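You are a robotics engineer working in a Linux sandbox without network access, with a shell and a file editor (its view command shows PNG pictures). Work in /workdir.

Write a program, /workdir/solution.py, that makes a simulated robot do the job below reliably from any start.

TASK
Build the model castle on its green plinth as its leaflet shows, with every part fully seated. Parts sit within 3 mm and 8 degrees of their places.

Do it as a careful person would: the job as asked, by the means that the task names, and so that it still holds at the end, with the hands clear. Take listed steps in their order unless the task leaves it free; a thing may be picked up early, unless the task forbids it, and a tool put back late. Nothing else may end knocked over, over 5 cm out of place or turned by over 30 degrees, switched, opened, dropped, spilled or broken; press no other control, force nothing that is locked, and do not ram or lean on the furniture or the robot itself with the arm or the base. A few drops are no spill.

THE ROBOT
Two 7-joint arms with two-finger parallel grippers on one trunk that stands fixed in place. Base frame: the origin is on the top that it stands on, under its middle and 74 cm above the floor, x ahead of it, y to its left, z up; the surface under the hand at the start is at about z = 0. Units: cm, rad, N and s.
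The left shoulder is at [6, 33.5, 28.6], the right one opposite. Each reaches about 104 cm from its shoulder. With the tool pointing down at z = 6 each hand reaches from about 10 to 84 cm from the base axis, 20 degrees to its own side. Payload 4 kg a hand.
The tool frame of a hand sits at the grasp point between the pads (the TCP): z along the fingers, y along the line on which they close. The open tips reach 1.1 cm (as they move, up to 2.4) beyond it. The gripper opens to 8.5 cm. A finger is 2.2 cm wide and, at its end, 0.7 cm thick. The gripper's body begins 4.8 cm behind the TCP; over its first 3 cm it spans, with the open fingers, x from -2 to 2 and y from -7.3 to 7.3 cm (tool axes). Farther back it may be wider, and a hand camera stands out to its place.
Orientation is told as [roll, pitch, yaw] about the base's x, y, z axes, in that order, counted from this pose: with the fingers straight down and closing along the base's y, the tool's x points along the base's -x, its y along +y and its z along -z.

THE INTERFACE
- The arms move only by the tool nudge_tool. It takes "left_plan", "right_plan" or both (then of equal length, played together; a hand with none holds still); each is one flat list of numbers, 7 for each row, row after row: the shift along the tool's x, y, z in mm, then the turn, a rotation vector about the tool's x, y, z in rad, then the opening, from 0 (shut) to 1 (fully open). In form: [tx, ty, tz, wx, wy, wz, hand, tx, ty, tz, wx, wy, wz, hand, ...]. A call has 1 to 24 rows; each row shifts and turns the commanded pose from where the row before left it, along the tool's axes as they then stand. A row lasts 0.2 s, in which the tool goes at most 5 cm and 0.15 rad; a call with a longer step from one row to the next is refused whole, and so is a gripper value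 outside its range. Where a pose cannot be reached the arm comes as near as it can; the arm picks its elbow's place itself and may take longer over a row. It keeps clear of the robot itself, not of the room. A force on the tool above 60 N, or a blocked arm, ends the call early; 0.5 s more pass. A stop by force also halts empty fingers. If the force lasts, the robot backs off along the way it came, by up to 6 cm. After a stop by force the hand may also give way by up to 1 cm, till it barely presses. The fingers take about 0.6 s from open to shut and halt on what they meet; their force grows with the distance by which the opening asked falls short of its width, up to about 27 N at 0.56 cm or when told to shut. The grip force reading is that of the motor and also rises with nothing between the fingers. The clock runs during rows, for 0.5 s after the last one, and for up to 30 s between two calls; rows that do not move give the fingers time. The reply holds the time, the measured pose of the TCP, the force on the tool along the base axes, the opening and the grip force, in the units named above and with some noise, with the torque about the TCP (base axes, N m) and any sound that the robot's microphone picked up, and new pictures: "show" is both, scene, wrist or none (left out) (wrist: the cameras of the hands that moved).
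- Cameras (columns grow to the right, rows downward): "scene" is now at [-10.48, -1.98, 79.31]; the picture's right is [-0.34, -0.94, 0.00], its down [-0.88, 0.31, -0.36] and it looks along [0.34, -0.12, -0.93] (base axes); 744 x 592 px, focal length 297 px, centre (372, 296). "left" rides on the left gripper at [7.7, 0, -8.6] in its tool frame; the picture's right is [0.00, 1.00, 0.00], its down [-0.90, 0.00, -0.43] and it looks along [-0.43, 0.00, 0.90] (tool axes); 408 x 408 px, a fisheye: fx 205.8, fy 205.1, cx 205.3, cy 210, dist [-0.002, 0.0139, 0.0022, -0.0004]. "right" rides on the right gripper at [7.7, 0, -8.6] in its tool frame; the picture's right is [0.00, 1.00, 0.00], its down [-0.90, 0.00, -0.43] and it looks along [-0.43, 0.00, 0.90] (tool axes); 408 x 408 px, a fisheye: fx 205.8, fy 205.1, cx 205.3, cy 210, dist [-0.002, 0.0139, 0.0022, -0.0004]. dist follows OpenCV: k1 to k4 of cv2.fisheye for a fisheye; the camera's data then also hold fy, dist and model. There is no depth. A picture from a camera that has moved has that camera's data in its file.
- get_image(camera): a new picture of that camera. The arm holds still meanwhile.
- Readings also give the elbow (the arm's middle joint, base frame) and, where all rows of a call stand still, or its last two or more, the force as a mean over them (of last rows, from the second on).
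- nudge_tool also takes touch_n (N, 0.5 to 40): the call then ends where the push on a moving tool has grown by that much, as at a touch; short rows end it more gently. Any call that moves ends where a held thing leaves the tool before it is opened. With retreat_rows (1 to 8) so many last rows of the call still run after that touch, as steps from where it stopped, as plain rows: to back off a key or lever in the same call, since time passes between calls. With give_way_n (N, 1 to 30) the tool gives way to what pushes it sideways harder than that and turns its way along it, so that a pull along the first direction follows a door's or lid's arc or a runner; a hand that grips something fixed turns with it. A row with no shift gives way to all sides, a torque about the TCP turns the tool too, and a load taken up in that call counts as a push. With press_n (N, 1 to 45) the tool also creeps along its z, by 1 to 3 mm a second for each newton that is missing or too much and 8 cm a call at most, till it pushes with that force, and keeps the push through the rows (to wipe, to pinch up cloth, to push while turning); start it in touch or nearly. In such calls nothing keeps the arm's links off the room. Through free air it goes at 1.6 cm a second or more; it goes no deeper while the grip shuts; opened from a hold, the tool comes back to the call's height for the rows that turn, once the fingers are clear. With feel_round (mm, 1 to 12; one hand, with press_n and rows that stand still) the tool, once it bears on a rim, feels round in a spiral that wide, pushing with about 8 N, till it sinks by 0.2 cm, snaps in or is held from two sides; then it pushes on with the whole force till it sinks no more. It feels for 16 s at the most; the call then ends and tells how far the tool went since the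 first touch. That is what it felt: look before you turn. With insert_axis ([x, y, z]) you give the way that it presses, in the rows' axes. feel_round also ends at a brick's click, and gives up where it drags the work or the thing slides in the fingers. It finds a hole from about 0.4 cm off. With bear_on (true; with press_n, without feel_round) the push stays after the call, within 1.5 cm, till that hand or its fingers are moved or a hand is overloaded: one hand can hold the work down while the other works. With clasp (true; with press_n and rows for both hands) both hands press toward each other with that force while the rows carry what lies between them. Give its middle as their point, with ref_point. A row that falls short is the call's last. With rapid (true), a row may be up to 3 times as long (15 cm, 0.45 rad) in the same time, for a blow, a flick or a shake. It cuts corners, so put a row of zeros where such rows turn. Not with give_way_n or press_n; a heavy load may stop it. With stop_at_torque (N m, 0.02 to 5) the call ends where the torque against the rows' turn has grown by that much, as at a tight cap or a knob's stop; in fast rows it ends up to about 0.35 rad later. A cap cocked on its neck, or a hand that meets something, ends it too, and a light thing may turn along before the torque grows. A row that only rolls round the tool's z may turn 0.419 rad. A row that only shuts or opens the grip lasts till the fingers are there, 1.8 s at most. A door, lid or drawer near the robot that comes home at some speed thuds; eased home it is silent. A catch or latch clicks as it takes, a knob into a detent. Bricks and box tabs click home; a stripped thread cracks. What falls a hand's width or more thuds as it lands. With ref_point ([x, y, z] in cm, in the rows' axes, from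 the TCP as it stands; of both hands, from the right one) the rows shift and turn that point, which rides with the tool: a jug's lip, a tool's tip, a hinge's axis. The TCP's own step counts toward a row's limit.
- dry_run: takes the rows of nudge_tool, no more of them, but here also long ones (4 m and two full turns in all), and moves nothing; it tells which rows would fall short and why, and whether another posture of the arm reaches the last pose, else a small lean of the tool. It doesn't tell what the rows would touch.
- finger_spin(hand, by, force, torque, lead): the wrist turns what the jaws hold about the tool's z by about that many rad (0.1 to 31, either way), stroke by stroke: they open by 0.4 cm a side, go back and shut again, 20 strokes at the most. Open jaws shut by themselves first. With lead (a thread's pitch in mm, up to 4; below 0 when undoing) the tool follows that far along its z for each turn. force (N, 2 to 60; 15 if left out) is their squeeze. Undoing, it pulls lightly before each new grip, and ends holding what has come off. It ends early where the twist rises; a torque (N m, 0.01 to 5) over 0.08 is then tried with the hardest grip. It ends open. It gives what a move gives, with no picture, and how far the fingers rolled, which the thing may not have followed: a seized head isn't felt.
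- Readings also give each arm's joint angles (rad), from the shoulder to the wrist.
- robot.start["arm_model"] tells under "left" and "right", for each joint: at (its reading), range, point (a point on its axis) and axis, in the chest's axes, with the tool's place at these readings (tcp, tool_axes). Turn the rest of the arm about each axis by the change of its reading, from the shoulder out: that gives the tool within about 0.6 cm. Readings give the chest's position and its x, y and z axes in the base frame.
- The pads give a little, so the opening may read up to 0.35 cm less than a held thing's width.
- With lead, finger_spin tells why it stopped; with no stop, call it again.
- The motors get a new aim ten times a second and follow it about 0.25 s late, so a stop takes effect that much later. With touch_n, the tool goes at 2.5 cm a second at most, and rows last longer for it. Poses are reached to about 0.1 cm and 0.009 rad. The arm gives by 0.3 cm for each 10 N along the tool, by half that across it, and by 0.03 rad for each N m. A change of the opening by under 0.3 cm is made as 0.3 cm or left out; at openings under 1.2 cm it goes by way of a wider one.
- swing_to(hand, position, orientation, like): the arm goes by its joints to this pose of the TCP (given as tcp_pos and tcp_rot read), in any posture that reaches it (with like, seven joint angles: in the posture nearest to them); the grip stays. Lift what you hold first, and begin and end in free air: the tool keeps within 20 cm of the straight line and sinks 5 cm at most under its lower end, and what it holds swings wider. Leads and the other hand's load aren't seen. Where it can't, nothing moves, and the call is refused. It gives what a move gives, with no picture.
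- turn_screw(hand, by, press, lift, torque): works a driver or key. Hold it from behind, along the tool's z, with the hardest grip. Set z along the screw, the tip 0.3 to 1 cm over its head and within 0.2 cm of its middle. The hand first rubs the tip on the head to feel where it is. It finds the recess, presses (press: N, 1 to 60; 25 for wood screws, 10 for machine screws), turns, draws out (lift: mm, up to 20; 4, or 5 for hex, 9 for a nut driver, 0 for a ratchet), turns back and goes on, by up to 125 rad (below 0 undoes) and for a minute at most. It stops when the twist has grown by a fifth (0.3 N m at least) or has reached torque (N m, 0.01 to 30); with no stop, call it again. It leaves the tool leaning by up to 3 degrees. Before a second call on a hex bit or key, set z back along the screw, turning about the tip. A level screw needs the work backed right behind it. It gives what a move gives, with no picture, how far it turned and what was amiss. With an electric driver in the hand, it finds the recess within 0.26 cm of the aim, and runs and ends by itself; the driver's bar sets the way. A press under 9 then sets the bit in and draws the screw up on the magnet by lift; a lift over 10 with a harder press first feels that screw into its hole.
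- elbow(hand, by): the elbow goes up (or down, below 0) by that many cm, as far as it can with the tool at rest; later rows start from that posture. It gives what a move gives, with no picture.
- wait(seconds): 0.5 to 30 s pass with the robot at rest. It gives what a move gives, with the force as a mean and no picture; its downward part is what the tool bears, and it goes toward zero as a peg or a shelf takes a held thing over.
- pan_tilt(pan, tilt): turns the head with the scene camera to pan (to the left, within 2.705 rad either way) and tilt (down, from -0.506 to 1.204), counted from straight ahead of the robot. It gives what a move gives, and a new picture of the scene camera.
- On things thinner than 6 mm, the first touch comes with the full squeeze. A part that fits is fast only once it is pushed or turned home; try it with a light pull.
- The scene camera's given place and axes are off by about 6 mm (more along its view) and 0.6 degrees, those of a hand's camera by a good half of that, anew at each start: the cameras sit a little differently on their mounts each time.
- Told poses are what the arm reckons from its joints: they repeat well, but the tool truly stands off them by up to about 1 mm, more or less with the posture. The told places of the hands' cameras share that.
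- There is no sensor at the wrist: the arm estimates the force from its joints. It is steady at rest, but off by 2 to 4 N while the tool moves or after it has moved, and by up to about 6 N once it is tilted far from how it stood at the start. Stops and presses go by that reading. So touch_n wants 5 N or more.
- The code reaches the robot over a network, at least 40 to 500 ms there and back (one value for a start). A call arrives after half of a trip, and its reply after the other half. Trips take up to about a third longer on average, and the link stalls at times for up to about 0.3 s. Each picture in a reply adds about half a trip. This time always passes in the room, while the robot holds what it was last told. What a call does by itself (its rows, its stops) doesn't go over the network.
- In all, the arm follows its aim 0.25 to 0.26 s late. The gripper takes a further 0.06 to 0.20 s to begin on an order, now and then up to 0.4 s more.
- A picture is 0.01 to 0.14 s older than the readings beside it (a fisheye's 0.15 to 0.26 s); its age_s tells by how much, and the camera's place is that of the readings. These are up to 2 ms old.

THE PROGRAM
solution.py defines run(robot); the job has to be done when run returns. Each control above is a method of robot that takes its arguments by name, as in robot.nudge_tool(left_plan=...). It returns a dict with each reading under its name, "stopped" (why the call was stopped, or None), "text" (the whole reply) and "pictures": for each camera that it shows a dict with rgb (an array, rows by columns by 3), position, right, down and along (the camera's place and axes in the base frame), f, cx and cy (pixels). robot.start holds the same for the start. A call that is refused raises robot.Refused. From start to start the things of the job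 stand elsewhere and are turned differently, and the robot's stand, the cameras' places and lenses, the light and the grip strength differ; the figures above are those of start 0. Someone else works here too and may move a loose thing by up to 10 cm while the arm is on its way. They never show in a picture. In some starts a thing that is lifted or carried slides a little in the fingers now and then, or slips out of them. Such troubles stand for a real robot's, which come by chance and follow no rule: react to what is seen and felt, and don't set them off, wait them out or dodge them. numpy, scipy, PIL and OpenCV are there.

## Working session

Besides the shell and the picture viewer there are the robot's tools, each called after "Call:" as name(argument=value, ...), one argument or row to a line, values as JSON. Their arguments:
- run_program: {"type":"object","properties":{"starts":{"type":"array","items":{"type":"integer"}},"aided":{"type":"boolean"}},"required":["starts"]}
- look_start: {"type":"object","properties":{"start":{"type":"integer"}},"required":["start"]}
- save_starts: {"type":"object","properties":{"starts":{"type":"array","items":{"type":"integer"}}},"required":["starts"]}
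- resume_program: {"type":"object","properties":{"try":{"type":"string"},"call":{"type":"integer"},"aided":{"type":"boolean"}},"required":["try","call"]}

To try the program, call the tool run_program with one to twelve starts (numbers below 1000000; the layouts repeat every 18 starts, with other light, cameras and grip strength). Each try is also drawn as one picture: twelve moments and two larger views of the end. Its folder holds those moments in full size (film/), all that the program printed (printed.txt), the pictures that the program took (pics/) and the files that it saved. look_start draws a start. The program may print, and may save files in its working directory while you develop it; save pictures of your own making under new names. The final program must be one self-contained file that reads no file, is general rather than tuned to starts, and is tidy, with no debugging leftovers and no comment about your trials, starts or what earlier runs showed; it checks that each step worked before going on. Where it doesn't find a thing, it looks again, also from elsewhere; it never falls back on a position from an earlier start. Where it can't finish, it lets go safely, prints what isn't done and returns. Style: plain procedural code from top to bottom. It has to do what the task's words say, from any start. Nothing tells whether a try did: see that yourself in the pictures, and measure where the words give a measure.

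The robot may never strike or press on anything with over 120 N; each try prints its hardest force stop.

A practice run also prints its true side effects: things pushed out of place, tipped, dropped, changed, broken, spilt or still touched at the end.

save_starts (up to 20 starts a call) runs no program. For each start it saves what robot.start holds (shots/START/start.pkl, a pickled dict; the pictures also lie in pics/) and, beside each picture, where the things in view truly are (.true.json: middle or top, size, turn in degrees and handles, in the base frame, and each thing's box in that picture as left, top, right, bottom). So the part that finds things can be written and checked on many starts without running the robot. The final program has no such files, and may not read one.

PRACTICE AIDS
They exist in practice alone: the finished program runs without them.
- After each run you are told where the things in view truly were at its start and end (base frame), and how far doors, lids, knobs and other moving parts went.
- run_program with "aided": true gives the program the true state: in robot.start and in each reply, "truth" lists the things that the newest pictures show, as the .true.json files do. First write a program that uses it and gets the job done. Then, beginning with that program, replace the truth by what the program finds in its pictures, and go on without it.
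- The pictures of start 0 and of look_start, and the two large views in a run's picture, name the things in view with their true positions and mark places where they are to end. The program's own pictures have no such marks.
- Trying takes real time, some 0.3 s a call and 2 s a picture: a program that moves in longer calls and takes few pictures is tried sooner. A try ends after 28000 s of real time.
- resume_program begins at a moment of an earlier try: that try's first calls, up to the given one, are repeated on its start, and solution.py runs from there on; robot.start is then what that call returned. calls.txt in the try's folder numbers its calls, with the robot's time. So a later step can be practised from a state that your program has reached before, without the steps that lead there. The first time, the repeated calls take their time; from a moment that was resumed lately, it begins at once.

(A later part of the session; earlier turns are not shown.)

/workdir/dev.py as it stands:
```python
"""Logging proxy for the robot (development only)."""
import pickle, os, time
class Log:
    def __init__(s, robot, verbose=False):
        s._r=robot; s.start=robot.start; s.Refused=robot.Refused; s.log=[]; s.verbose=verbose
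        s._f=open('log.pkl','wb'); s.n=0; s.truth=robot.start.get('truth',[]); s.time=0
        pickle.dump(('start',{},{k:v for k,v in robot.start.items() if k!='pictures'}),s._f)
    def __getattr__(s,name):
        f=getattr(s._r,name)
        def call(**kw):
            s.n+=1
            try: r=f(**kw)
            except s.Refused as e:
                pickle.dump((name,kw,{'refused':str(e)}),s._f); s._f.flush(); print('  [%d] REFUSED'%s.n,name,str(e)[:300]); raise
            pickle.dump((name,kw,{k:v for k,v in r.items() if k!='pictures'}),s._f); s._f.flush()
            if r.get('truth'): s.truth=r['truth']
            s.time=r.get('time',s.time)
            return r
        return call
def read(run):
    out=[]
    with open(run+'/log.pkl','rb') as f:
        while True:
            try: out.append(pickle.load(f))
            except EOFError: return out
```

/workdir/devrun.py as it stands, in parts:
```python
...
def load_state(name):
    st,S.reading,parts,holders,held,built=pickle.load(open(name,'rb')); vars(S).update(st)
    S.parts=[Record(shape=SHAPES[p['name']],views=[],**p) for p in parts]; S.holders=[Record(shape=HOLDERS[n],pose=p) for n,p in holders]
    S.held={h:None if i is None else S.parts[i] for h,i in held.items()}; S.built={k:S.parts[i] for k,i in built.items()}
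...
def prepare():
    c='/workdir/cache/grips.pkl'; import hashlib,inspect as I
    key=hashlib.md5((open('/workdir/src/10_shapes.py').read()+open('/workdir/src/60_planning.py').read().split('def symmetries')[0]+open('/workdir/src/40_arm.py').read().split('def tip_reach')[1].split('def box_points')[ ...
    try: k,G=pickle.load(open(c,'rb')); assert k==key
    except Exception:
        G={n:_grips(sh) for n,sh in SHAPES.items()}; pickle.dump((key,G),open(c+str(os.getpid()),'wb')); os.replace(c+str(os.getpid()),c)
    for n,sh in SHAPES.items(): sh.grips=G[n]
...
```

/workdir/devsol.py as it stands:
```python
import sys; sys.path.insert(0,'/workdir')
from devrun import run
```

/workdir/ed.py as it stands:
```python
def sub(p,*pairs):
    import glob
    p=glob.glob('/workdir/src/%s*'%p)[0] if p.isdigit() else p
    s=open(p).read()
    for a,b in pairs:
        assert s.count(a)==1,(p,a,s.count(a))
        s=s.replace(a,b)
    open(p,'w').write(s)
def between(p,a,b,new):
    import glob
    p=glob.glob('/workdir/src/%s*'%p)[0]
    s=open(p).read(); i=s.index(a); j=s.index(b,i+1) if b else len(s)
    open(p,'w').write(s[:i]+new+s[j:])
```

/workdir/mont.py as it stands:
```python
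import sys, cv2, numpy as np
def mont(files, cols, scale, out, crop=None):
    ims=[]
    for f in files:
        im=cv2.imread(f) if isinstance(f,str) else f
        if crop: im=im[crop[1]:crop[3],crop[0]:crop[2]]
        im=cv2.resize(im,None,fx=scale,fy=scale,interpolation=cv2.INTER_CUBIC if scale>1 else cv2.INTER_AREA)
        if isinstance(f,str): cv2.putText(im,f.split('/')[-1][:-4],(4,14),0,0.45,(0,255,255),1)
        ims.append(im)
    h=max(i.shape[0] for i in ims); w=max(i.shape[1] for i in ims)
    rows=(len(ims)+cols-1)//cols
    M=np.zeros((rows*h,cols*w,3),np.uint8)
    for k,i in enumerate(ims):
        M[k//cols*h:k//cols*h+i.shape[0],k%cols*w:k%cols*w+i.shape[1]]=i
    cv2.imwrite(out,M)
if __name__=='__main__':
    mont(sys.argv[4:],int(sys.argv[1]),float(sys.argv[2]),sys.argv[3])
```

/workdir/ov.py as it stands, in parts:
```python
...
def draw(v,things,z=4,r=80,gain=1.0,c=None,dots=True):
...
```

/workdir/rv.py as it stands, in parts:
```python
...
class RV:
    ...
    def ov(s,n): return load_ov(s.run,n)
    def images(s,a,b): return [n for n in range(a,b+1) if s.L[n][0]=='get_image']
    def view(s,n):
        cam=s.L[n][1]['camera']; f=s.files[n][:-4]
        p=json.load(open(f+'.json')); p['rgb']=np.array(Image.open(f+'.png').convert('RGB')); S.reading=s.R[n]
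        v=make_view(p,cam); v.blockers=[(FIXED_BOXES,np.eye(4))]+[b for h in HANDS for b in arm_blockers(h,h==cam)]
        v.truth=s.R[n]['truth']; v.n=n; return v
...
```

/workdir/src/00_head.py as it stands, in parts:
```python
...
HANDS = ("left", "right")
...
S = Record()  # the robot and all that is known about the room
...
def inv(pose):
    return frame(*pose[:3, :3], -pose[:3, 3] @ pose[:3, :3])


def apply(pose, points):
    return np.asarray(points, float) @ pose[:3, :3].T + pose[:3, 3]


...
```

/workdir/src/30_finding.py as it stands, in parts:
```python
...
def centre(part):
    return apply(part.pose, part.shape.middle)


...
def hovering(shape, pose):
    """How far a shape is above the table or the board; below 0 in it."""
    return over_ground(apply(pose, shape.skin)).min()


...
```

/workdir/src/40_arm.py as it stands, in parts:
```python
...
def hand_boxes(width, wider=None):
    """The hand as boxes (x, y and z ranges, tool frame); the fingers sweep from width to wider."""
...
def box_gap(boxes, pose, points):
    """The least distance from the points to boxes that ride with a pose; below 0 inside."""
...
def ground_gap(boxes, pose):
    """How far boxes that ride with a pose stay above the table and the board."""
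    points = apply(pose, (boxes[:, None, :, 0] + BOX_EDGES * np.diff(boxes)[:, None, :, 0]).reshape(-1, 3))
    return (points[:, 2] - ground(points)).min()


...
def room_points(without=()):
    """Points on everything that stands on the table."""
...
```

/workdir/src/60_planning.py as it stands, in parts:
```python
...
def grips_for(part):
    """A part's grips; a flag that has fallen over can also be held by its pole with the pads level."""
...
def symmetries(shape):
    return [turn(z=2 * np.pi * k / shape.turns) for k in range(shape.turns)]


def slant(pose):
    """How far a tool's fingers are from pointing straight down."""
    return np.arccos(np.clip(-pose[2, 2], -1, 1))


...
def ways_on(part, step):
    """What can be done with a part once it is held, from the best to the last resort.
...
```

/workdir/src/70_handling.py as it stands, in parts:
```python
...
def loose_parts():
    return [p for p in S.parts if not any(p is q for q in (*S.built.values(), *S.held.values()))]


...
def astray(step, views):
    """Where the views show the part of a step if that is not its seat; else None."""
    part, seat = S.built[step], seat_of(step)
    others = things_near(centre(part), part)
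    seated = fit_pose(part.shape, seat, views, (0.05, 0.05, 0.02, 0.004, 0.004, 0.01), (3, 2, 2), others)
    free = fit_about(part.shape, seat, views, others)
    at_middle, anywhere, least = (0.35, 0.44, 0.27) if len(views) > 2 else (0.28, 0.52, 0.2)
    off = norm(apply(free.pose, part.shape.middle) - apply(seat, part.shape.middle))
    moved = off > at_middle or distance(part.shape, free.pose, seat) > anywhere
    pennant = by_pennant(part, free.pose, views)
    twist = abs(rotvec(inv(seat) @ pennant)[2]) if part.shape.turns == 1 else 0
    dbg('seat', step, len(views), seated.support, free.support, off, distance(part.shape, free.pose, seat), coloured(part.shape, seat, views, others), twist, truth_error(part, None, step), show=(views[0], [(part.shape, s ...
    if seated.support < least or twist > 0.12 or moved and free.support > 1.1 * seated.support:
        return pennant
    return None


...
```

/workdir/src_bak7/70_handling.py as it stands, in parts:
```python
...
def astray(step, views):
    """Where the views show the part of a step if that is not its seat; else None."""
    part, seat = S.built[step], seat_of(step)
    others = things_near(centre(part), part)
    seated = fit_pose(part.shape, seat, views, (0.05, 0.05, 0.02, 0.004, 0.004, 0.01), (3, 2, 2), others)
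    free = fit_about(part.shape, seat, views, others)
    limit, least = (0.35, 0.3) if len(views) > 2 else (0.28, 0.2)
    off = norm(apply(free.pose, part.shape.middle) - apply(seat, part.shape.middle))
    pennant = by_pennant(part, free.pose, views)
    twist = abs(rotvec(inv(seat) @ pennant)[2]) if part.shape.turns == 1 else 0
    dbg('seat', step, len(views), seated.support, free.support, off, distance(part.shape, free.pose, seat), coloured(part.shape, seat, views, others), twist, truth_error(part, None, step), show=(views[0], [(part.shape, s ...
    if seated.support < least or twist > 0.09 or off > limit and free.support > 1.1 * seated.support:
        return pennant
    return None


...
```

View /workdir/runs/026_start103/film.png

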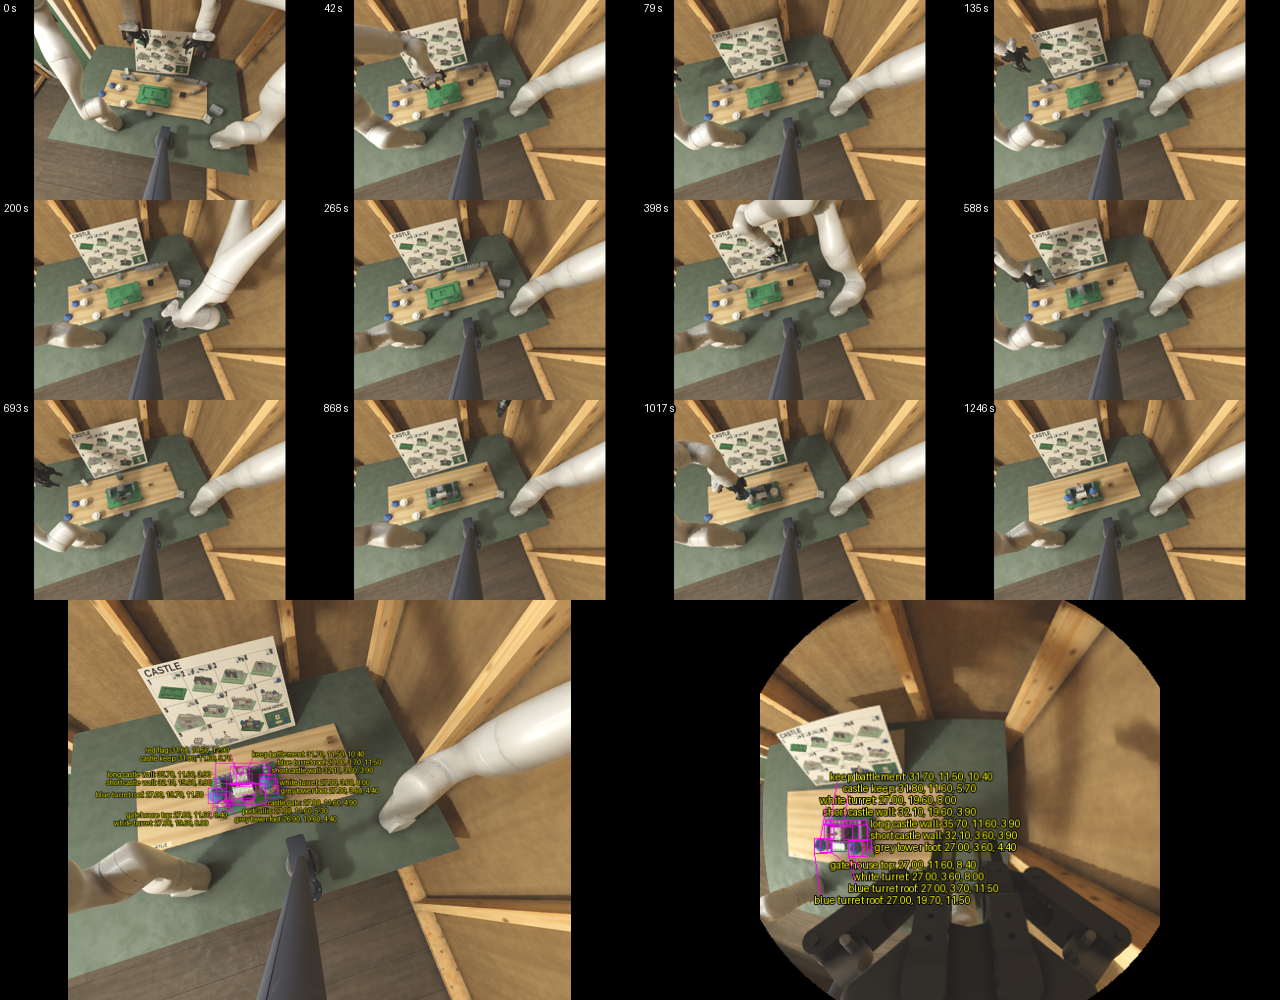

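```bash
cd /workdir && cp solution.py sol_026.py && cp devsol.py solution.py; cat src/30_finding.py | sed -n 150,354p
```

```text
    spots = np.c_[corner + np.c_[columns, rows] * CELL, np.zeros(len(rows))]
    return lookup, spots[open_ground(spots)]


def candidates(name, lookup, spots, count):
    """Rough poses for a part: where the evidence fits its templates best."""
    shape, peaks = SHAPES[name], []
    colour = 12 + PART_COLOURS.index(shape.colour)
    for lean, places in footings(spots):
        for template in shape.templates:
            tops = lookup(apply(lean, template.tops), colour, places)
            likely = tops > min(0.3, 0.7 * tops.max(initial=0))
            where = places[likely]
            contrast = tops[likely] - lookup(apply(lean, template.around), colour, where)
            edges = lookup(apply(lean, template.edges), np.int32(np.round(template.angles / np.pi * 12)) % 12, where)
            scores = edges * template.length ** 0.25 + 1.2 * contrast * template.area ** 0.1
            peaks += [(scores[k], where[k], lean, template) for k in np.argsort(-scores)[:25]]
    kept = []
    for score, spot, lean, template in sorted(peaks, key=lambda peak: -peak[0]):
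        near = [c for c in kept if norm(c.spot - spot) < 3.5]
        pose = shift(*spot) @ lean @ template.pose
        if len(near) < 4 and not any(c.pose[:3, 2] @ pose[:3, 2] > (0.97 if pose[2, 2] > 0.9 else 0.4) for c in near):
            kept.append(Record(name=name, shape=shape, spot=spot, pose=pose))
            if len(kept) == count:
                break
    return kept


def nearest_views(views, point, count):
    """The views that show a point best."""
    clear = [v for v in views if unblocked(v, point + np.array([2 * UP, -2 * UP])).all()]
    return sorted(clear, key=lambda view: norm(camera_pose(view)[:3, 3] - point))[:count]


def centre(part):
    return apply(part.pose, part.shape.middle)


def over_ground(points):
    """How high a thing's points are over the ground; a step that it barely overlaps stands beside it."""
    return points[:, 2] - np.minimum(ground(points), ground(points, inset=0.4).max())


def hovering(shape, pose):
    """How far a shape is above the table or the board; below 0 in it."""
    return over_ground(apply(pose, shape.skin)).min()


def settled(shape, pose):
    """The pose near this one in which a shape rests on the table, the board or both."""
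    for _ in range(2):
        points = apply(pose, shape.skin)
        pivot, gaps = np.array([*apply(pose, shape.middle)[:2], points[:, 2].max()]), over_ground(points)
        x, y = (points - pivot)[gaps < gaps.min() + 1.2, :2].T
        lift, *lean = linprog([1, 0, 0], -np.c_[np.ones(len(x)), y, -x], gaps[gaps < gaps.min() + 1.2],
                              bounds=[(None, None), (-0.25, 0.25), (-0.25, 0.25)]).x
        pose = shift(*pivot + lift * UP) @ turn(*lean) @ shift(*-pivot) @ pose
    return pose


def distance(shape, pose, other):
    """How far apart two poses of a shape are, at the most."""
    points = shape.skin[::10]
    return norm(apply(pose, points) - apply(other, points)).max()


def oddness(shape, pose, others):
    """How much speaks against a pose: resting neither on the ground nor on another thing, or not being upright."""
    gap = hovering(shape, pose)
    if gap < 0 and ground(apply(pose, shape.middle)) == PLINTH_TOP:
        gap = min(gap + POCKET_DEPTH, 0)
    if gap > 0.25 and others:
        points = np.vstack([apply(at, other.skin) for other, at in others])
        gap = min(gap, cKDTree(points).query(apply(pose, shape.skin), distance_upper_bound=gap)[0].min())
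    return 0.3 * max(abs(gap) - 0.25, 0) + 0.03 * (pose[2, 2] < 0.7)


def best_fit(part, starts, views, others=()):
    """Fits a part from several poses, as they are and as they would settle, and keeps the best."""
    shape = part.shape
    at_rest = [settled(shape, start) for start in starts]
    starts = at_rest + [a for a, b in zip(starts, at_rest) if norm(a[:3, 2] - b[:3, 2]) > 0.08 or abs(a - b)[2, 3] > 0.45]
    fits = [fit_pose(shape, start, views, (0.4, 0.4, 0.15, 0.06, 0.06, 0.2), (5, 4, 3, 2), others) for start in starts]
    best = max(fits, key=lambda fit: fit.support + 0.3 * coloured(shape, fit.pose, views, others) - oddness(shape, fit.pose, others))
    part.pose, part.support = best.pose, best.support


def coloured(shape, pose, views, others=()):
    """The share of a shape's picture in the views that has its colour."""
    points = apply(pose, shape.middle + (shape.skin[::5] - shape.middle) * 0.9)
    shares = [likeness(view, sample(view.smooth, project(view, points)))[unblocked(view, points, others)] for view in views]
    return (np.vstack([np.zeros((1, len(LOOKS))), *shares]) @ LOOKS[PART_COLOURS.index(shape.colour)]).mean()


def by_pennant(part, pose, views):
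    """A flag's pose, turned on its pole to where the views show most red; the pennant is too thin for edges."""
    if part.name != "flag":
        return pose
    pennant = part.shape.skin[part.shape.skin[:, 0] > 0.9] * (1, 0, 1)
    poses = [pose @ turn(z=angle) for angle in np.arange(-0.4, 0.41, 0.01)]
    points = np.array([apply(pose, pennant) for pose in poses])
    red = sum(likeness(view, sample(view.smooth, project(view, points)))[..., PART_COLOURS.index("red")] for view in views)
    return poses[ndimage.gaussian_filter1d(red.mean(1), 2).argmax()]


def by_lattice(pose, views):
    """A portcullis's pose, turned over if the views show its bars at the end where its plain band should be."""
    x, z = np.meshgrid(np.arange(-15, 15) * 0.13, np.arange(0.1, 1.2, 0.15))

    def bars(pose):
        rows = [sample(view.smooth, project(view, apply(pose, np.dstack([x, 0 * x, z])))).sum(-1) for view in views]
        return abs((np.array(rows) * np.exp(2j * np.pi * x / 0.65)).sum(-1)).sum()

    return max(pose, pose @ shift(z=7.3) @ turn(y=np.pi), key=bars)


def by_merlons(pose, views, others):
    """The long wall's pose, moved along by whole merlons to where the views best show its ends."""
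    def merit(pose):
        fit = fit_pose(SHAPES["long wall"], pose, views, [0.01] * 3 + [0.001] * 3, (2,), others)
        return fit.support + 0.3 * coloured(SHAPES["long wall"], pose, views, others)

    return max((pose @ shift(x=1.8 * k) for k in range(-3, 4)), key=merit)


def rate(part, views, others=()):
    """Rates a fitted part by its edges, its colour and its footing."""
    part.rating = part.support + 0.3 * coloured(part.shape, part.pose, views, others) - oddness(part.shape, part.pose, others)


def examine(part, views):
    views = nearest_views(views, centre(part), 7)
    best_fit(part, [part.pose], views)
    rate(part, views)
    return part


def covers(part, points, margin):
    """Which points lie over or under a part, or within a margin of that."""
    return cKDTree(apply(part.pose, part.shape.skin)[:, :2]).query(points[:, :2])[0] < margin


def choose(pool, wanted):
    """The best rated candidates that don't overlap, as many of each name as are wanted at most."""
    rows = [[c.name == name for c in pool] for name in wanted]
    limits = list(wanted.values())
    for k, a in enumerate(pool):
        for b in pool[:k]:
            if norm(centre(a) - centre(b)) < 15 and max(covers(p, apply(q.pose, q.shape.skin[::7]), 0.25).mean()
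                                                        for p, q in ((a, b), (b, a))) > 0.25:
                rows.append([c is a or c is b for c in pool])
                limits.append(1)
    gains = [(c.rating - 0.3) * len(c.shape.skin) ** 0.2 for c in pool]
    best = milp(-np.array(gains), constraints=LinearConstraint(np.array(rows, float), ub=limits),
                integrality=1, bounds=(0, 1)).x
    return [c for c, chosen in zip(pool, best) if chosen > 0.5]


def polish(part, views, others=()):
    """Tries the part turned over, tipped over, shifted and turned, and keeps what the views support best."""
    views, middle = nearest_views(views, centre(part), 7), centre(part)
    about = shift(*part.shape.middle)
    starts = [part.pose @ about @ flip @ inv(about) for flip in (UPRIGHT, ON_HEAD, turn(y=np.pi))]
    if part.name == "flag":
        starts = [start @ turn(z=k * np.pi / 4) for start in starts[:2] for k in range(8)]
        starts.append(part.pose @ shift(z=8.6) @ ON_HEAD)  # the same pennant with the pole on its other side
    best_fit(part, starts, views, others)
    if part.name == "long wall":
        best_fit(part, [by_merlons(part.pose, views, others)], views, others)
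    if part.support < 0.36:
        starts = [shift(*middle[:2], ground(middle)) @ resting(part.shape, rest, k * np.pi / 6)
                  for rest in part.shape.rests for k in range(12)]
        rough = [fit_pose(part.shape, start, views, (1, 1, 0.1, 0.02, 0.02, 0.3), (16, 12, 8), others).pose for start in starts]
        best_fit(part, [part.pose] + rough, views, others)
    if part.support < 0.42:
        nudges = np.vstack([np.zeros(3), np.random.default_rng(0).normal(size=(8, 3)) * (0.3, 0.3, 0.1)])
        best_fit(part, [shift(*middle + (x, y, 0)) @ turn(z=yaw) @ shift(*-middle) @ part.pose for x, y, yaw in nudges],
                 views, others)
    if views and part.name == "portcullis" and part.pose[2, 2] < 0.9:
        pose = by_lattice(part.pose, views)
        best_fit(part, [pose @ shift(z=z) for z in (0, 0.7, -0.7)], views, others)
    if views:
        part.pose = by_pennant(part, part.pose, views)
    rate(part, views, others)


def find_parts(wanted, views, corner, size, known=()):
    """The parts in a stretch of the table, apart from the known ones; wanted tells how many of each name."""
    lookup, spots = evidence_table(views, corner, size)
    for part in known:
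        spots = spots[~covers(part, spots, 0.8)]
    pool, chosen = [], []
    for _ in range(2):
        for name, count in wanted.items():
            free = spots
            for part in chosen:
                if part.rating > GOOD_RATING:
                    free = free[~covers(part, free, 1.0)]
            if sum(part.name == name and part.rating > GOOD_RATING for part in chosen) < count:
                pool += [examine(c, views) for c in candidates(name, lookup, free, 4 + 3 * count)]
        pool = [c for c in pool if c.rating > 0.3]
        chosen = choose(pool, wanted) if pool else []
    for part in chosen:
        polish(part, views)
    return chosen
```

```bash
cd /workdir && for d in runs/0{18,19,20,21,22,23,24,25}_start*; do [ -f $d/dbg.txt ] && awk -v d=$d '/STEP 14/{f=1} f&&/inspected flag|before grip|seat 14/{print d, $0}' $d/dbg.txt | sed 's/runs.//; s/<ov.*//' | awk '{$3="";print}' | cut -c1-150; done | head -90
```

```text
018_start36 563  | inspected flag 3 0.76 0.35 [0.28 -0.08 -0.05] T[0.07 -0.04 -0.18] yaw+4 tilt 3/4
018_start36 567  | before grip 0.43 1.30 [0.04 -0.07 0.00] T[0.11 -0.11 -0.18] yaw+5 tilt 3/4
018_start36 581  | seat 14 1 0.34 0.44 0.33 0.60 1.27 T[-0.02 0.06 -0.03] yaw+6 tilt 0/2
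018_start36 589  | seat 14 4 0.35 0.47 0.15 0.29 1.37 T[-0.04 0.09 -0.04] yaw+6 tilt 0/2
018_start36 599  | seat 14 4 0.41 0.51 0.17 0.22 1.37 T[0.07 -0.01 -0.04] yaw+6 tilt 0/2
018_start37 536  | inspected flag 3 0.78 0.39 [0.046 0.029 -0.029] T[0.01 0.05 -0.27] yaw-0 tilt 4/2
018_start37 539  | before grip 0.46 1.26 [-0.03 -0.06 0.00] T[-0.02 -0.01 -0.27] yaw-1 tilt 4/2
018_start37 553  | seat 14 1 0.35 0.44 0.32 0.60 1.24 T[-0.11 0.15 -0.01] yaw-2 tilt 0/4
018_start37 562  | seat 14 4 0.42 0.50 0.17 0.29 1.32 T[-0.11 0.12 -0.02] yaw-2 tilt 0/4
018_start37 574  | seat 14 4 0.37 0.47 0.21 0.34 1.30 T[-0.14 0.17 -0.03] yaw-2 tilt 0/4
018_start42 615  | inspected flag 3 0.82 0.41 [0.032 -0.047 -0.037] T[0.11 0.05 -0.23] yaw+0 tilt 4/4
018_start42 618  | before grip 0.49 1.23 [-0.00 -0.12 0.00] T[0.11 -0.07 -0.23] yaw+1 tilt 4/4
018_start42 632  | seat 14 1 0.42 0.48 0.08 0.12 1.30 T[0.02 0.09 -0.02] yaw+3 tilt 0/1
018_start42 643  | seat 14 4 0.43 0.54 0.19 0.25 1.27 T[-0.04 0.10 -0.03] yaw+3 tilt 0/1
020_start40 369  | inspected flag 3 0.82 0.40 [-0.051 -0.055 0.003] T[0.03 0.04 0.06] yaw+0 tilt 3/2
020_start40 372  | before grip 0.44 1.30 [-0.034 -0.006 0.000] T[-0.01 0.03 0.06] yaw-0 tilt 3/2
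020_start40 386  | seat 14 1 0.41 0.54 0.29 0.28 1.26 0.00 T[0.06 0.14 0.01] yaw+0 tilt 0/2
020_start40 394  | seat 14 4 0.53 0.60 0.15 0.28 1.19 0.02 T[0.07 0.17 0.00] yaw-0 tilt 0/2
020_start40 402  | seat 14 4 0.57 0.61 0.09 0.24 1.22 0.00 T[0.02 0.17 -0.01] yaw+0 tilt 0/2
020_start41 413  | inspected flag 3 0.61 0.28 [-0.25 0.01 -0.09] T[-0.21 0.44 0.01] yaw-177 tilt 13/2
020_start41 416  | before grip 0.26 1.30 [-0.08 -0.11 -0.00] T[-0.29 0.33 0.01] yaw-176 tilt 13/2
020_start44 405  | inspected flag 3 0.84 0.42 [-0.01 -0.01 -0.09] T[-0.01 0.02 -0.00] yaw+0 tilt 2/2
020_start44 408  | before grip 0.40 1.34 [0.015 0.055 -0.000] T[0.00 0.07 -0.01] yaw+2 tilt 2/2
020_start44 422  | seat 14 1 0.35 0.49 0.34 0.33 1.27 0.01 T[0.03 0.12 -0.02] yaw-0 tilt 0/3
020_start44 431  | seat 14 4 0.46 0.57 0.14 0.31 1.28 0.01 T[-0.01 0.10 -0.04] yaw+0 tilt 0/3
020_start44 440  | seat 14 4 0.50 0.57 0.14 0.25 1.10 0.04 T[0.05 0.07 -0.05] yaw+0 tilt 0/3
021_start38 699  | inspected flag 3 0.85 0.44 [0.03 -0.03 -0.07] T[-0.03 0.02 0.09] yaw-1 tilt 2/3
021_start38 702  | before grip 0.44 1.33 [0.026 0.003 -0.000] T[-0.00 0.03 0.09] yaw-2 tilt 2/3
021_start39 584  | inspected flag 3 0.83 0.40 [0.004 0.005 0.001] T[-0.05 0.17 0.04] yaw-0 tilt 3/2
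021_start39 588  | before grip 0.37 1.35 [-0.008 0.019 -0.000] T[-0.06 0.19 0.04] yaw-2 tilt 3/2
021_start41 437  | inspected flag 3 0.84 0.42 [0.049 -0.002 -0.047] T[-0.07 -0.06 0.06] yaw-1 tilt 1/2
021_start41 440  | before grip 0.44 1.30 [-0.008 0.018 -0.000] T[-0.08 -0.04 0.06] yaw-2 tilt 1/2
021_start41 573  | inspected flag 3 0.99 0.67 [0.023 0.005 0.031] T[-0.07 -0.07 -0.05] yaw-0 tilt 90/90
021_start41 579  | inspected flag 3 1.03 0.71 [0.006 0.013 -0.000] T[-0.06 -0.06 -0.05] yaw-0 tilt 90/90
021_start41 586  | inspected flag 3 1.04 0.72 [0.009 -0.012 0.000] T[-0.05 -0.07 -0.05] yaw-0 tilt 90/90
021_start41 595  | inspected flag 3 1.03 0.72 [-0.009 -0.006 0.000] T[-0.06 -0.08 -0.05] yaw-0 tilt 90/90
021_start41 603  | inspected flag 3 1.04 0.72 [-0.011 -0.011 0.000] T[-0.07 -0.09 -0.05] yaw-0 tilt 90/90
021_start41 613  | inspected flag 3 1.02 0.70 [0.001 -0.004 -0.000] T[-0.07 -0.09 -0.05] yaw-0 tilt 90/90
021_start41 624  | inspected flag 3 1.02 0.70 [0.004 0.001 0.000] T[-0.07 -0.09 -0.05] yaw-0 tilt 90/90
021_start41 632  | inspected flag 3 1.04 0.72 [0.012 0.009 -0.000] T[-0.05 -0.08 -0.05] yaw-0 tilt 90/90
021_start41 642  | inspected flag 3 1.04 0.72 [-0.000 0.004 0.000] T[-0.05 -0.08 -0.05] yaw-0 tilt 90/90
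021_start41 653  | inspected flag 3 1.05 0.72 [0.003 -0.002 -0.000] T[-0.05 -0.08 -0.05] yaw-0 tilt 90/90
021_start41 662  | inspected flag 3 1.03 0.71 [-0.017 -0.006 0.000] T[-0.07 -0.09 -0.05] yaw-0 tilt 90/90
021_start43 530  | inspected flag 3 0.79 0.39 [-0.05 -0.05 0.08] T[-0.05 -0.01 -0.07] yaw-0 tilt 3/2
021_start43 533  | before grip 0.43 1.34 [0.024 0.041 -0.000] T[-0.03 0.03 -0.07] yaw-1 tilt 3/2
021_start43 567  | seat 14 1 0.43 0.49 0.58 0.59 1.33 0.07 T[0.18 0.17 -0.02] yaw+3 tilt 0/3
021_start43 576  | seat 14 4 0.52 0.55 0.20 0.21 1.26 0.06 T[0.17 0.10 -0.04] yaw+3 tilt 0/3
021_start43 586  | seat 14 4 0.51 0.58 0.15 0.26 1.20 0.06 T[0.10 0.12 -0.04] yaw+3 tilt 0/3
021_start45 566  | inspected flag 3 0.87 0.45 [-0.015 -0.030 -0.023] T[-0.04 0.06 0.11] yaw-0 tilt 3/2
021_start45 569  | before grip 0.45 1.31 [0.040 0.011 -0.000] T[0.00 0.07 0.11] yaw-2 tilt 3/2
021_start46 584  | inspected flag 3 0.85 0.43 [-0.01 -0.06 -0.02] T[0.00 -0.04 0.05] yaw-1 tilt 2/2
021_start46 587  | before grip 0.47 1.33 [0.03 0.10 -0.00] T[0.03 0.06 0.05] yaw-2 tilt 2/2
021_start46 623  | inspected flag 3 1.00 0.68 [0.01 -0.00 0.11] T[0.08 0.06 -0.05] yaw-0 tilt 90/90
021_start46 633  | inspected flag 3 1.00 0.69 [-0.034 0.013 -0.000] T[0.04 0.07 -0.05] yaw-0 tilt 90/90
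021_start46 641  | inspected flag 3 1.00 0.68 [-0.002 -0.009 -0.000] T[0.04 0.06 -0.05] yaw-0 tilt 90/90
021_start46 651  | inspected flag 3 1.01 0.68 [-0.004 -0.000 0.000] T[0.04 0.06 -0.05] yaw-0 tilt 90/90
021_start46 660  | inspected flag 3 1.01 0.68 [-0.008 -0.010 0.000] T[0.03 0.05 -0.05] yaw-0 tilt 90/90
021_start46 666  | inspected flag 3 1.02 0.70 [0.012 -0.017 -0.000] T[0.04 0.04 -0.05] yaw-0 tilt 90/90
021_start46 674  | inspected flag 3 1.01 0.69 [-0.017 0.029 0.000] T[0.03 0.07 -0.05] yaw-0 tilt 90/90
021_start46 687  | inspected flag 3 1.03 0.71 [-0.009 0.015 0.000] T[0.02 0.08 -0.05] yaw-0 tilt 90/90
021_start46 694  | inspected flag 3 0.99 0.67 [0.004 -0.016 -0.000] T[0.02 0.06 -0.05] yaw-0 tilt 90/90
021_start46 702  | inspected flag 3 1.03 0.70 [-0.019 -0.017 0.000] T[0.00 0.05 -0.05] yaw-1 tilt 90/90
021_start46 713  | inspected flag 3 1.02 0.70 [-0.010 0.013 0.000] T[-0.01 0.06 -0.05] yaw-0 tilt 90/90
021_start46 721  | inspected flag 3 1.02 0.70 [0.027 -0.009 -0.000] T[0.02 0.05 -0.05] yaw-0 tilt 90/90
021_start46 729  | inspected flag 3 1.02 0.70 [0.012 0.008 -0.000] T[0.03 0.06 -0.05] yaw-1 tilt 90/90
021_start46 741  | inspected flag 3 1.04 0.72 [-0.006 0.006 0.000] T[0.03 0.07 -0.05] yaw-1 tilt 90/90
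021_start46 749  | inspected flag 3 1.00 0.69 [-0.001 -0.014 -0.000] T[0.02 0.05 -0.05] yaw-0 tilt 90/90
021_start46 757  | inspected flag 3 0.99 0.67 [-0.007 0.010 0.000] T[0.02 0.06 -0.05] yaw-1 tilt 90/90
021_start46 768  | inspected flag 3 1.01 0.69 [-0.012 0.003 0.000] T[0.01 0.07 -0.05] yaw-0 tilt 90/90
021_start46 776  | inspected flag 3 1.01 0.69 [0.023 -0.000 0.000] T[0.03 0.06 -0.05] yaw-1 tilt 90/90
021_start46 784  | inspected flag 3 0.99 0.67 [-0.004 0.004 0.000] T[0.02 0.07 -0.05] yaw-1 tilt 90/90
021_start46 795  | inspected flag 3 1.01 0.69 [-0.008 0.007 0.000] T[0.02 0.08 -0.05] yaw-1 tilt 90/90
021_start46 802  | inspected flag 3 1.02 0.70 [0.012 -0.030 -0.000] T[0.03 0.05 -0.05] yaw-0 tilt 90/90
022_start36 105  | inspected flag 3 0.77 0.34 [-0.04 -0.06 0.14] T[0.02 -0.10 0.12] yaw-0 tilt 1/2
022_start36 108  | before grip 0.28 1.08 [0.002 -0.034 0.000] T[0.02 -0.13 0.12] yaw-0 tilt 1/2
022_start36 184  | seat 14 1 0.44 0.50 0.24 0.24 1.13 0.02 T[0.05 0.10 -0.03] yaw-0 tilt 0/3
022_start36 195  | seat 14 4 0.43 0.50 0.19 0.30 1.17 0.03 T[0.05 0.11 -0.07] yaw+0 tilt 0/3
022_start36 556  | inspected flag 3 0.52 0.57 [-1.92 0.45 0.12] T[-14.33 36.14 -11.99] yaw-91 tilt 89/3
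022_start36 569  | inspected flag 3 0.45 0.54 [0.19 0.11 -0.66] T[-14.14 36.25 -12.65] yaw-92 tilt 89/3
022_start36 576  | inspected flag 2 0.45 0.59 [0.04 -0.03 -0.07] T[-14.11 36.22 -12.72] yaw-92 tilt 89/3
022_start36 583  | inspected flag 2 0.42 0.55 [-0.055 0.047 -0.032] T[-14.16 36.27 -12.75] yaw-92 tilt 88/3
022_start36 595  | inspected flag 3 0.44 0.59 [0.06 -0.03 -0.02] T[-14.10 36.24 -12.77] yaw-91 tilt 89/3
022_start36 602  | inspected flag 2 0.59 0.62 [-0.12 -0.11 0.50] T[-14.23 36.13 -12.27] yaw-91 tilt 90/3
022_start36 608  | inspected flag 2 0.54 0.61 [0.04 0.06 -0.35] T[-14.18 36.19 -12.62] yaw-91 tilt 89/3
022_start36 620  | inspected flag 3 0.51 0.62 [0.048 0.017 -0.038] T[-14.13 36.20 -12.66] yaw-91 tilt 89/3
022_start36 627  | inspected flag 2 0.51 0.61 [0.021 0.000 0.031] T[-14.11 36.20 -12.63] yaw-92 tilt 88/3
022_start36 633  | inspected flag 2 0.48 0.60 [0.02 0.01 -0.07] T[-14.09 36.21 -12.70] yaw-94 tilt 87/3
022_start36 645  | inspected flag 3 0.45 0.59 [0.017 0.039 -0.036] T[-14.08 36.25 -12.74] yaw-93 tilt 88/3
022_start36 652  | inspected flag 2 0.56 0.59 [-0.13 -0.20 0.47] T[-14.21 36.04 -12.27] yaw-91 tilt 90/3
022_start36 658  | inspected flag 2 0.55 0.62 [0.04 0.06 -0.32] T[-14.17 36.10 -12.59] yaw-93 tilt 87/3
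```

```bash
cd /workdir && python3 - <<'EOF'
from ed import *
sub('70',("twist > 0.12","twist > 0.09"))
EOF
cat slips.py | head -30; grep -h "slipped" runs/0{18,19,20,21,24}_start*/dbg.txt runs/025_start{57,75,93}/dbg.txt | wc -l; python3 slips.py 2>&1 | tail -40 | cut -c1-200
```

```text
import dev,glob,numpy as np,sys
for d in sorted(glob.glob('runs/0[12]*_start*')):
    try: L=dev.read(d)
    except Exception: continue
    grip={};
    for i,(n,kw,r) in enumerate(L):
        if 'left_grip_width' not in r: continue
        for h in('left','right'):
            w,f=r[h+'_grip_width'],r[h+'_finger_force']; p=np.array(r[h+'_tcp_pos'])
            if h not in grip and f>15 and w>.2: grip[h]=[i,r['time'],p,w,0,p,0]
            elif h in grip:
                g=grip[h]; g[4]+=np.linalg.norm(p-g[5]); g[5]=p
                if 'left the tool' in str(r.get('stopped')) and h in str(r['stopped']) and kw.get(h+'_plan',[0])[-1]==0:
                    pl=next((t['centre'] for _,_,q in L for t in q.get('truth',[]) if 'plinth' in t['name']),None)
                    print(d[5:],h,'w%.1f'%g[3],'calls',i-g[0],'t %.1f'%(r['time']-g[1]),'path %.0f'%g[4],'rel plinth',(p-pl).round() if pl is not None else p,str(r['stopped'])[:20]); del grip[h]
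                elif f<10 or w<.1: del grip[h]
12
018_start37 left w4.0 calls 1 t 1.7 path 5 rel plinth [ -9. -26.  10.] stopped in row 5 (le
018_start37 left w4.4 calls 3 t 4.6 path 14 rel plinth [18. 28. 11.] stopped in row 8 (le
020_start43 left w0.4 calls 2 t 4.9 path 17 rel plinth [-1. -9. 16.] stopped in row 14 (l
021_start38 left w4.3 calls 2 t 6.7 path 16 rel plinth [ 6. 14.  9.] stopped in row 20 (l
021_start38 left w4.4 calls 37 t 81.5 path 42 rel plinth [ -6. -10.   5.] stopped in row 3 (le
021_start39 right w4.6 calls 3 t 9.0 path 27 rel plinth [  9. -20.  20.] stopped in row 20 (r
021_start43 left w5.1 calls 1 t 1.5 path 5 rel plinth [ -6. -42.   5.] stopped in row 5 (le
021_start46 right w0.5 calls 3 t 5.4 path 22 rel plinth [  6. -19.  13.] stopped in row 5 (ri
022_start36 right w4.6 calls 2 t 6.0 path 23 rel plinth [ -1. -27.  18.] stopped in row 14 (r
022_start47 left w0.4 calls 10 t 35.7 path 28 rel plinth [  6. -13.  18.] stopped in row 20 (l
022_start48 right w0.3 calls 1 t 1.2 path 3 rel plinth [-4. -0. 12.] stopped in row 3 (ri
023_start37 left w4.0 calls 2 t 3.5 path 9 rel plinth [ -8. -22.  11.] stopped in row 6 (le
023_start37 left w6.2 calls 1 t 1.8 path 4 rel plinth [12. 20.  7.] stopped in row 6 (le
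023_start37 right w1.2 calls 1 t 1.4 path 5 rel plinth [ 6. -4. 10.] stopped in row 5 (ri
023_start37 right w4.4 calls 2 t 9.1 path 36 rel plinth [ 3. 15. 33.] stopped in row 24 (r
023_start37 left w4.4 calls 1 t 1.3 path 3 rel plinth [ 2. 22.  6.] stopped in row 5 (le
023_start37 left w4.4 calls 1 t 1.5 path 5 rel plinth [26. 31.  7.] stopped in row 5 (le
023_start37 left w4.8 calls 1 t 1.8 path 5 rel plinth [ 5. 26.  6.] stopped in row 5 (le
023_start47 right w1.6 calls 6 t 16.1 path 18 rel plinth [  8. -23.  12.] stopped in row 17 (r
023_start47 left w4.2 calls 3 t 6.9 path 12 rel plinth [ -2. -15.  13.] stopped in row 9 (le
023_start47 left w4.4 calls 2 t 4.3 path 14 rel plinth [ 1. 18. 10.] stopped in row 9 (le
023_start47 left w4.9 calls 1 t 1.5 path 4 rel plinth [ 9. 29.  6.] stopped in row 5 (le
023_start47 left w4.9 calls 2 t 4.4 path 20 rel plinth [ 2. 17. 12.] stopped in row 7 (le
024_start50 left w4.6 calls 1 t 1.6 path 5 rel plinth [-11. -24.   6.] stopped in row 5 (le
024_start53 right w0.4 calls 2 t 4.4 path 13 rel plinth [  1. -15.  19.] stopped in row 9 (ri
025_start43 left w0.4 calls 4 t 7.9 path 3 rel plinth [  7. -11.  24.] stopped in row 5 (legrep: runs/019_start*/dbg.txt: No such file or directory
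```

```bash
cd /workdir && grep -v "hold\|plinth\|base\|recheck" runs/025_start46/dbg.txt | sed -n '/INJECT/,$p' | cut -c1-170 | head -60; cat > t11.py <<'EOF'
from rv import *
import sys
np.set_printoptions(precision=2,suppress=True,linewidth=200)
D.dbg=lambda *a,**k:None
run,n,name,step=sys.argv[1],int(sys.argv[2]),sys.argv[3],int(sys.argv[4])
prepare(); R=RV(run); load_state('runs/%s/state%d.pkl'%(run,n)); rd=S.reading
part=[p for p in loose_parts() if p.name==name][0]
mont([draw(R.view(k),[(part.shape,part.pose)]+[(H.shape,H.pose) for H in S.holders if H.pose is not None],z=4,r=55,gain=1.2) for k in R.images(n-14,n)[-3:]],3,1,'v/ov.png'); S.reading=rd
print(part.pose[:3],'hover',hovering(part.shape,part.pose),apply(inv(S.plinth),centre(part))); S.dead_ends=[]
works,ways=ways_on(part,step); n=0
pts=room_points([part]); rows=[]
for g in sorted(grips_for(part),key=lambda g:g.cost):
  for spin in symmetries(part.shape):
    pose=part.pose@spin@g.pose
    if slant(pose)<1.15:
        b=hand_boxes(g.width,g.width+.7); gg=ground_gap(b,pose); bg=box_gap(b,pose,pts); rows.append((min(gg+.3,bg),g,pose,gg,bg))
print(len(rows))
for m,g,pose,gg,bg in sorted(rows,key=lambda r:-r[0])[:8]:
    print('c%.2f sl%.2f gg%.2f bg%.2f d%.2f'%(g.cost,slant(pose),gg,bg,g.depth),g.pose[:3,3],'%.2f'%slant(g.pose),[works[h](pose,g.width,g.width+.7,.15) for h in HANDS])
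EOF
python3 t11.py 025_start46 301 flag 14
```

```text
  82  299 | INJECT drop [8.95 -27.29 10.30]
  84  303 | TROUBLE the flag has slipped out of the right hand
  84  303 | elbow right [-0.68 0.47 -1.03 2.14 0.53 0.81 0.91]
  87  307 | elbow right [-0.80 0.60 -0.70 2.19 -0.48 0.84 2.07]
  94  321 | seat 13 4 0.45 0.45 0.11 0.13 0.61 0 T[-0.02 -0.06 -0.10] yaw+0 tilt 0/0 <ov12>
 100  337 | elbow right [0.40 0.63 1.14 1.92 -0.77 1.42 -2.03]
 107  349 | search 1 ((flag 0.94 [39.09 -37.89 1.32] T[-0.01 0.01 0.02] yaw+2 tilt 66/65))
 109  355 | elbow right [0.87 0.73 0.47 1.80 0.26 1.10 -2.73]
 114  365 | inspected flag 3 0.95 0.58 [-0.032 0.029 -0.043] T[-0.05 0.04 -0.02] yaw-2 tilt 67/65
 114  366 | pick right place 0.50 0.32 0.60 0.52 0.64
 118  377 | before grip 0.56 1.36 [0.09 -0.14 -0.00] T[0.05 -0.11 -0.02] yaw-2 tilt 67/65 <ov13>
 121  380 | closed 0.02 False 0.49 0.50 (2.30 -0.20 1.40)
 122  382 | action place
 122  382 | elbow right [-1.11 0.78 -0.65 2.01 -0.18 0.78 2.21]
 125  389 | elbow left [-0.60 -0.26 -0.29 1.19 -0.23 1.72 0.22]
 126  390 | elbow left [-0.60 -0.26 -0.29 1.19 -0.23 1.72 0.22]
 127  392 | elbow left [-0.60 -0.26 -0.29 1.19 -0.23 1.72 0.22]
 128  393 | elbow left [-0.60 -0.26 -0.29 1.19 -0.23 1.72 0.22]
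 129  394 | elbow left [-0.60 -0.26 -0.29 1.19 -0.23 1.72 0.22]
 130  395 | elbow left [-0.60 -0.26 -0.29 1.19 -0.23 1.72 0.22]
 131  396 | elbow left [-0.60 -0.26 -0.29 1.19 -0.23 1.72 0.22]
 132  398 | elbow left [-0.60 -0.26 -0.29 1.19 -0.23 1.72 0.22]
 133  399 | elbow left [-0.60 -0.26 -0.29 1.19 -0.23 1.72 0.22]
 134  400 | elbow left [-0.60 -0.26 -0.29 1.19 -0.23 1.72 0.22]
 135  401 | elbow left [-0.60 -0.26 -0.29 1.19 -0.23 1.72 0.22]
 136  402 | elbow left [-0.60 -0.26 -0.29 1.19 -0.23 1.72 0.22]
 137  404 | elbow left [-0.60 -0.26 -0.29 1.19 -0.23 1.72 0.22]
 138  405 | elbow left [-0.60 -0.26 -0.29 1.19 -0.23 1.72 0.22]
 139  406 | elbow left [-0.60 -0.26 -0.29 1.19 -0.23 1.72 0.22]
 145  415 | touch 0 [-0.03 0.03 0.20] (-0.30 -1.90 2.20) True T[0.13 -0.06 -0.19] yaw+5 tilt 0/2
 146  417 | pressed 0.19 (-1.60 -2.10 13.00) T[0.13 -0.06 -0.19] yaw+5 tilt 0/2
 157  436 | seat 14 4 0.44 0.54 0.20 0.25 1.24 0.09 T[0.11 0.13 -0.11] yaw+6 tilt 0/4 <ov16>
 164  448 | elbow right [0.34 0.49 -1.29 2.06 0.88 1.27 1.58]
 168  457 | seat 14 4 0.35 0.49 0.25 0.36 1.26 0.09 T[0.10 0.11 -0.12] yaw+6 tilt 0/4 <ov17>
 169  458 | TRIAL {'step': 14, 'drop': 0.3} 166 T[0.10 0.11 -0.12] yaw+6 tilt 0/4
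 169  458 | STEP 14 flag
 176  470 | inspected flag 3 0.89 0.51 [-0.09 -0.08 0.14] T[0.01 0.03 0.02] yaw+2 tilt 2/4
 176  470 | pick right place 0.50 0.23 0.60 0.00 0.04
 179  474 | before grip 0.44 1.17 [0.07 0.06 -0.00] T[0.08 0.09 0.02] yaw+1 tilt 2/4 <ov18>
 182  478 | closed 0.03 False 0.49 0.50 (0.60 -0.90 -0.60)
 183  481 | action place
 184  484 | swing right [0.41 0.15 -0.17 1.85 0.03 1.14 -0.04] [0.55 0.15 0.00 1.85 0.00 1.14 0.00]
 185  485 | TROUBLE the right hand did not get there: no way
 185  485 | action place
 187  489 | elbow left [-0.60 -0.26 -0.29 1.19 -0.23 1.72 0.21]
 188  490 | elbow left [-0.60 -0.26 -0.29 1.19 -0.23 1.72 0.21]
 189  492 | elbow left [-0.60 -0.26 -0.29 1.19 -0.23 1.72 0.21]
 190  493 | elbow left [-0.60 -0.26 -0.29 1.19 -0.23 1.72 0.21]
 191  494 | elbow left [-0.60 -0.26 -0.29 1.19 -0.23 1.72 0.21]
 192  496 | elbow left [-0.60 -0.26 -0.29 1.19 -0.23 1.72 0.21]
 193  497 | elbow left [-0.60 -0.26 -0.29 1.19 -0.23 1.72 0.21]
 194  498 | elbow left [-0.60 -0.26 -0.29 1.19 -0.23 1.72 0.21]
 195  500 | elbow left [-0.60 -0.26 -0.29 1.19 -0.23 1.72 0.21]
 196  501 | elbow left [-0.60 -0.26 -0.29 1.19 -0.23 1.72 0.21]
 197  503 | elbow left [-0.60 -0.26 -0.29 1.19 -0.23 1.72 0.21]
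 201  514 | measured 0.08 0.42 0.41 T[0.05 0.15 -0.02] yaw+1 tilt 0/2 T[0.05 0.16 0.04] yaw+1 tilt 1/2 <ov20>
 206  526 | touch 0 [0.04 0.05 0.15] (0.00 -0.90 0.40) True T[0.03 0.11 -0.10] yaw+1 tilt 0/2
 207  528 | pressed 0.14 (-2.10 -2.90 14.10) T[0.03 0.01 -0.10] yaw+1 tilt 0/2
 218  550 | seat 14 4 0.39 0.53 0.20 0.34 1.20 0.02 T[0.02 0.14 -0.12] yaw+1 tilt 0/4 <ov22>
 221  560 | elbow right [-0.58 0.81 -0.82 1.79 -0.13 1.11 2.58]
[[ 0.95  0.08 -0.31 41.07]
 [-0.31 -0.03 -0.95  4.23]
 [-0.09  1.   -0.    1.13]] hover 4.574118861455645e-14 [-9.86 10.64 -1.09]
296
c0.98 sl0.09 gg-0.10 bg0.07 d0.22 [0.   2.24 1.95] 1.57 [False, False]
c0.98 sl0.09 gg-0.10 bg0.07 d0.22 [0.   2.24 1.95] 1.57 [False, False]
c1.01 sl0.09 gg-0.10 bg0.07 d0.22 [0.   2.24 1.15] 1.57 [False, False]
c1.01 sl0.09 gg-0.10 bg0.07 d0.22 [0.   2.24 1.15] 1.57 [False, False]
c0.66 sl0.26 gg-0.28 bg0.02 d0.50 [-0.19  2.15  0.52] 1.83 [False, False]
c0.66 sl0.26 gg-0.28 bg0.02 d0.50 [-0.19  2.15  0.52] 1.83 [False, False]
c0.63 sl0.26 gg-0.26 bg-0.04 d0.50 [-0.19  2.17  2.51] 1.31 [False, False]
c0.63 sl0.26 gg-0.26 bg-0.04 d0.50 [-0.19  2.17  2.51] 1.31 [False, False]
```

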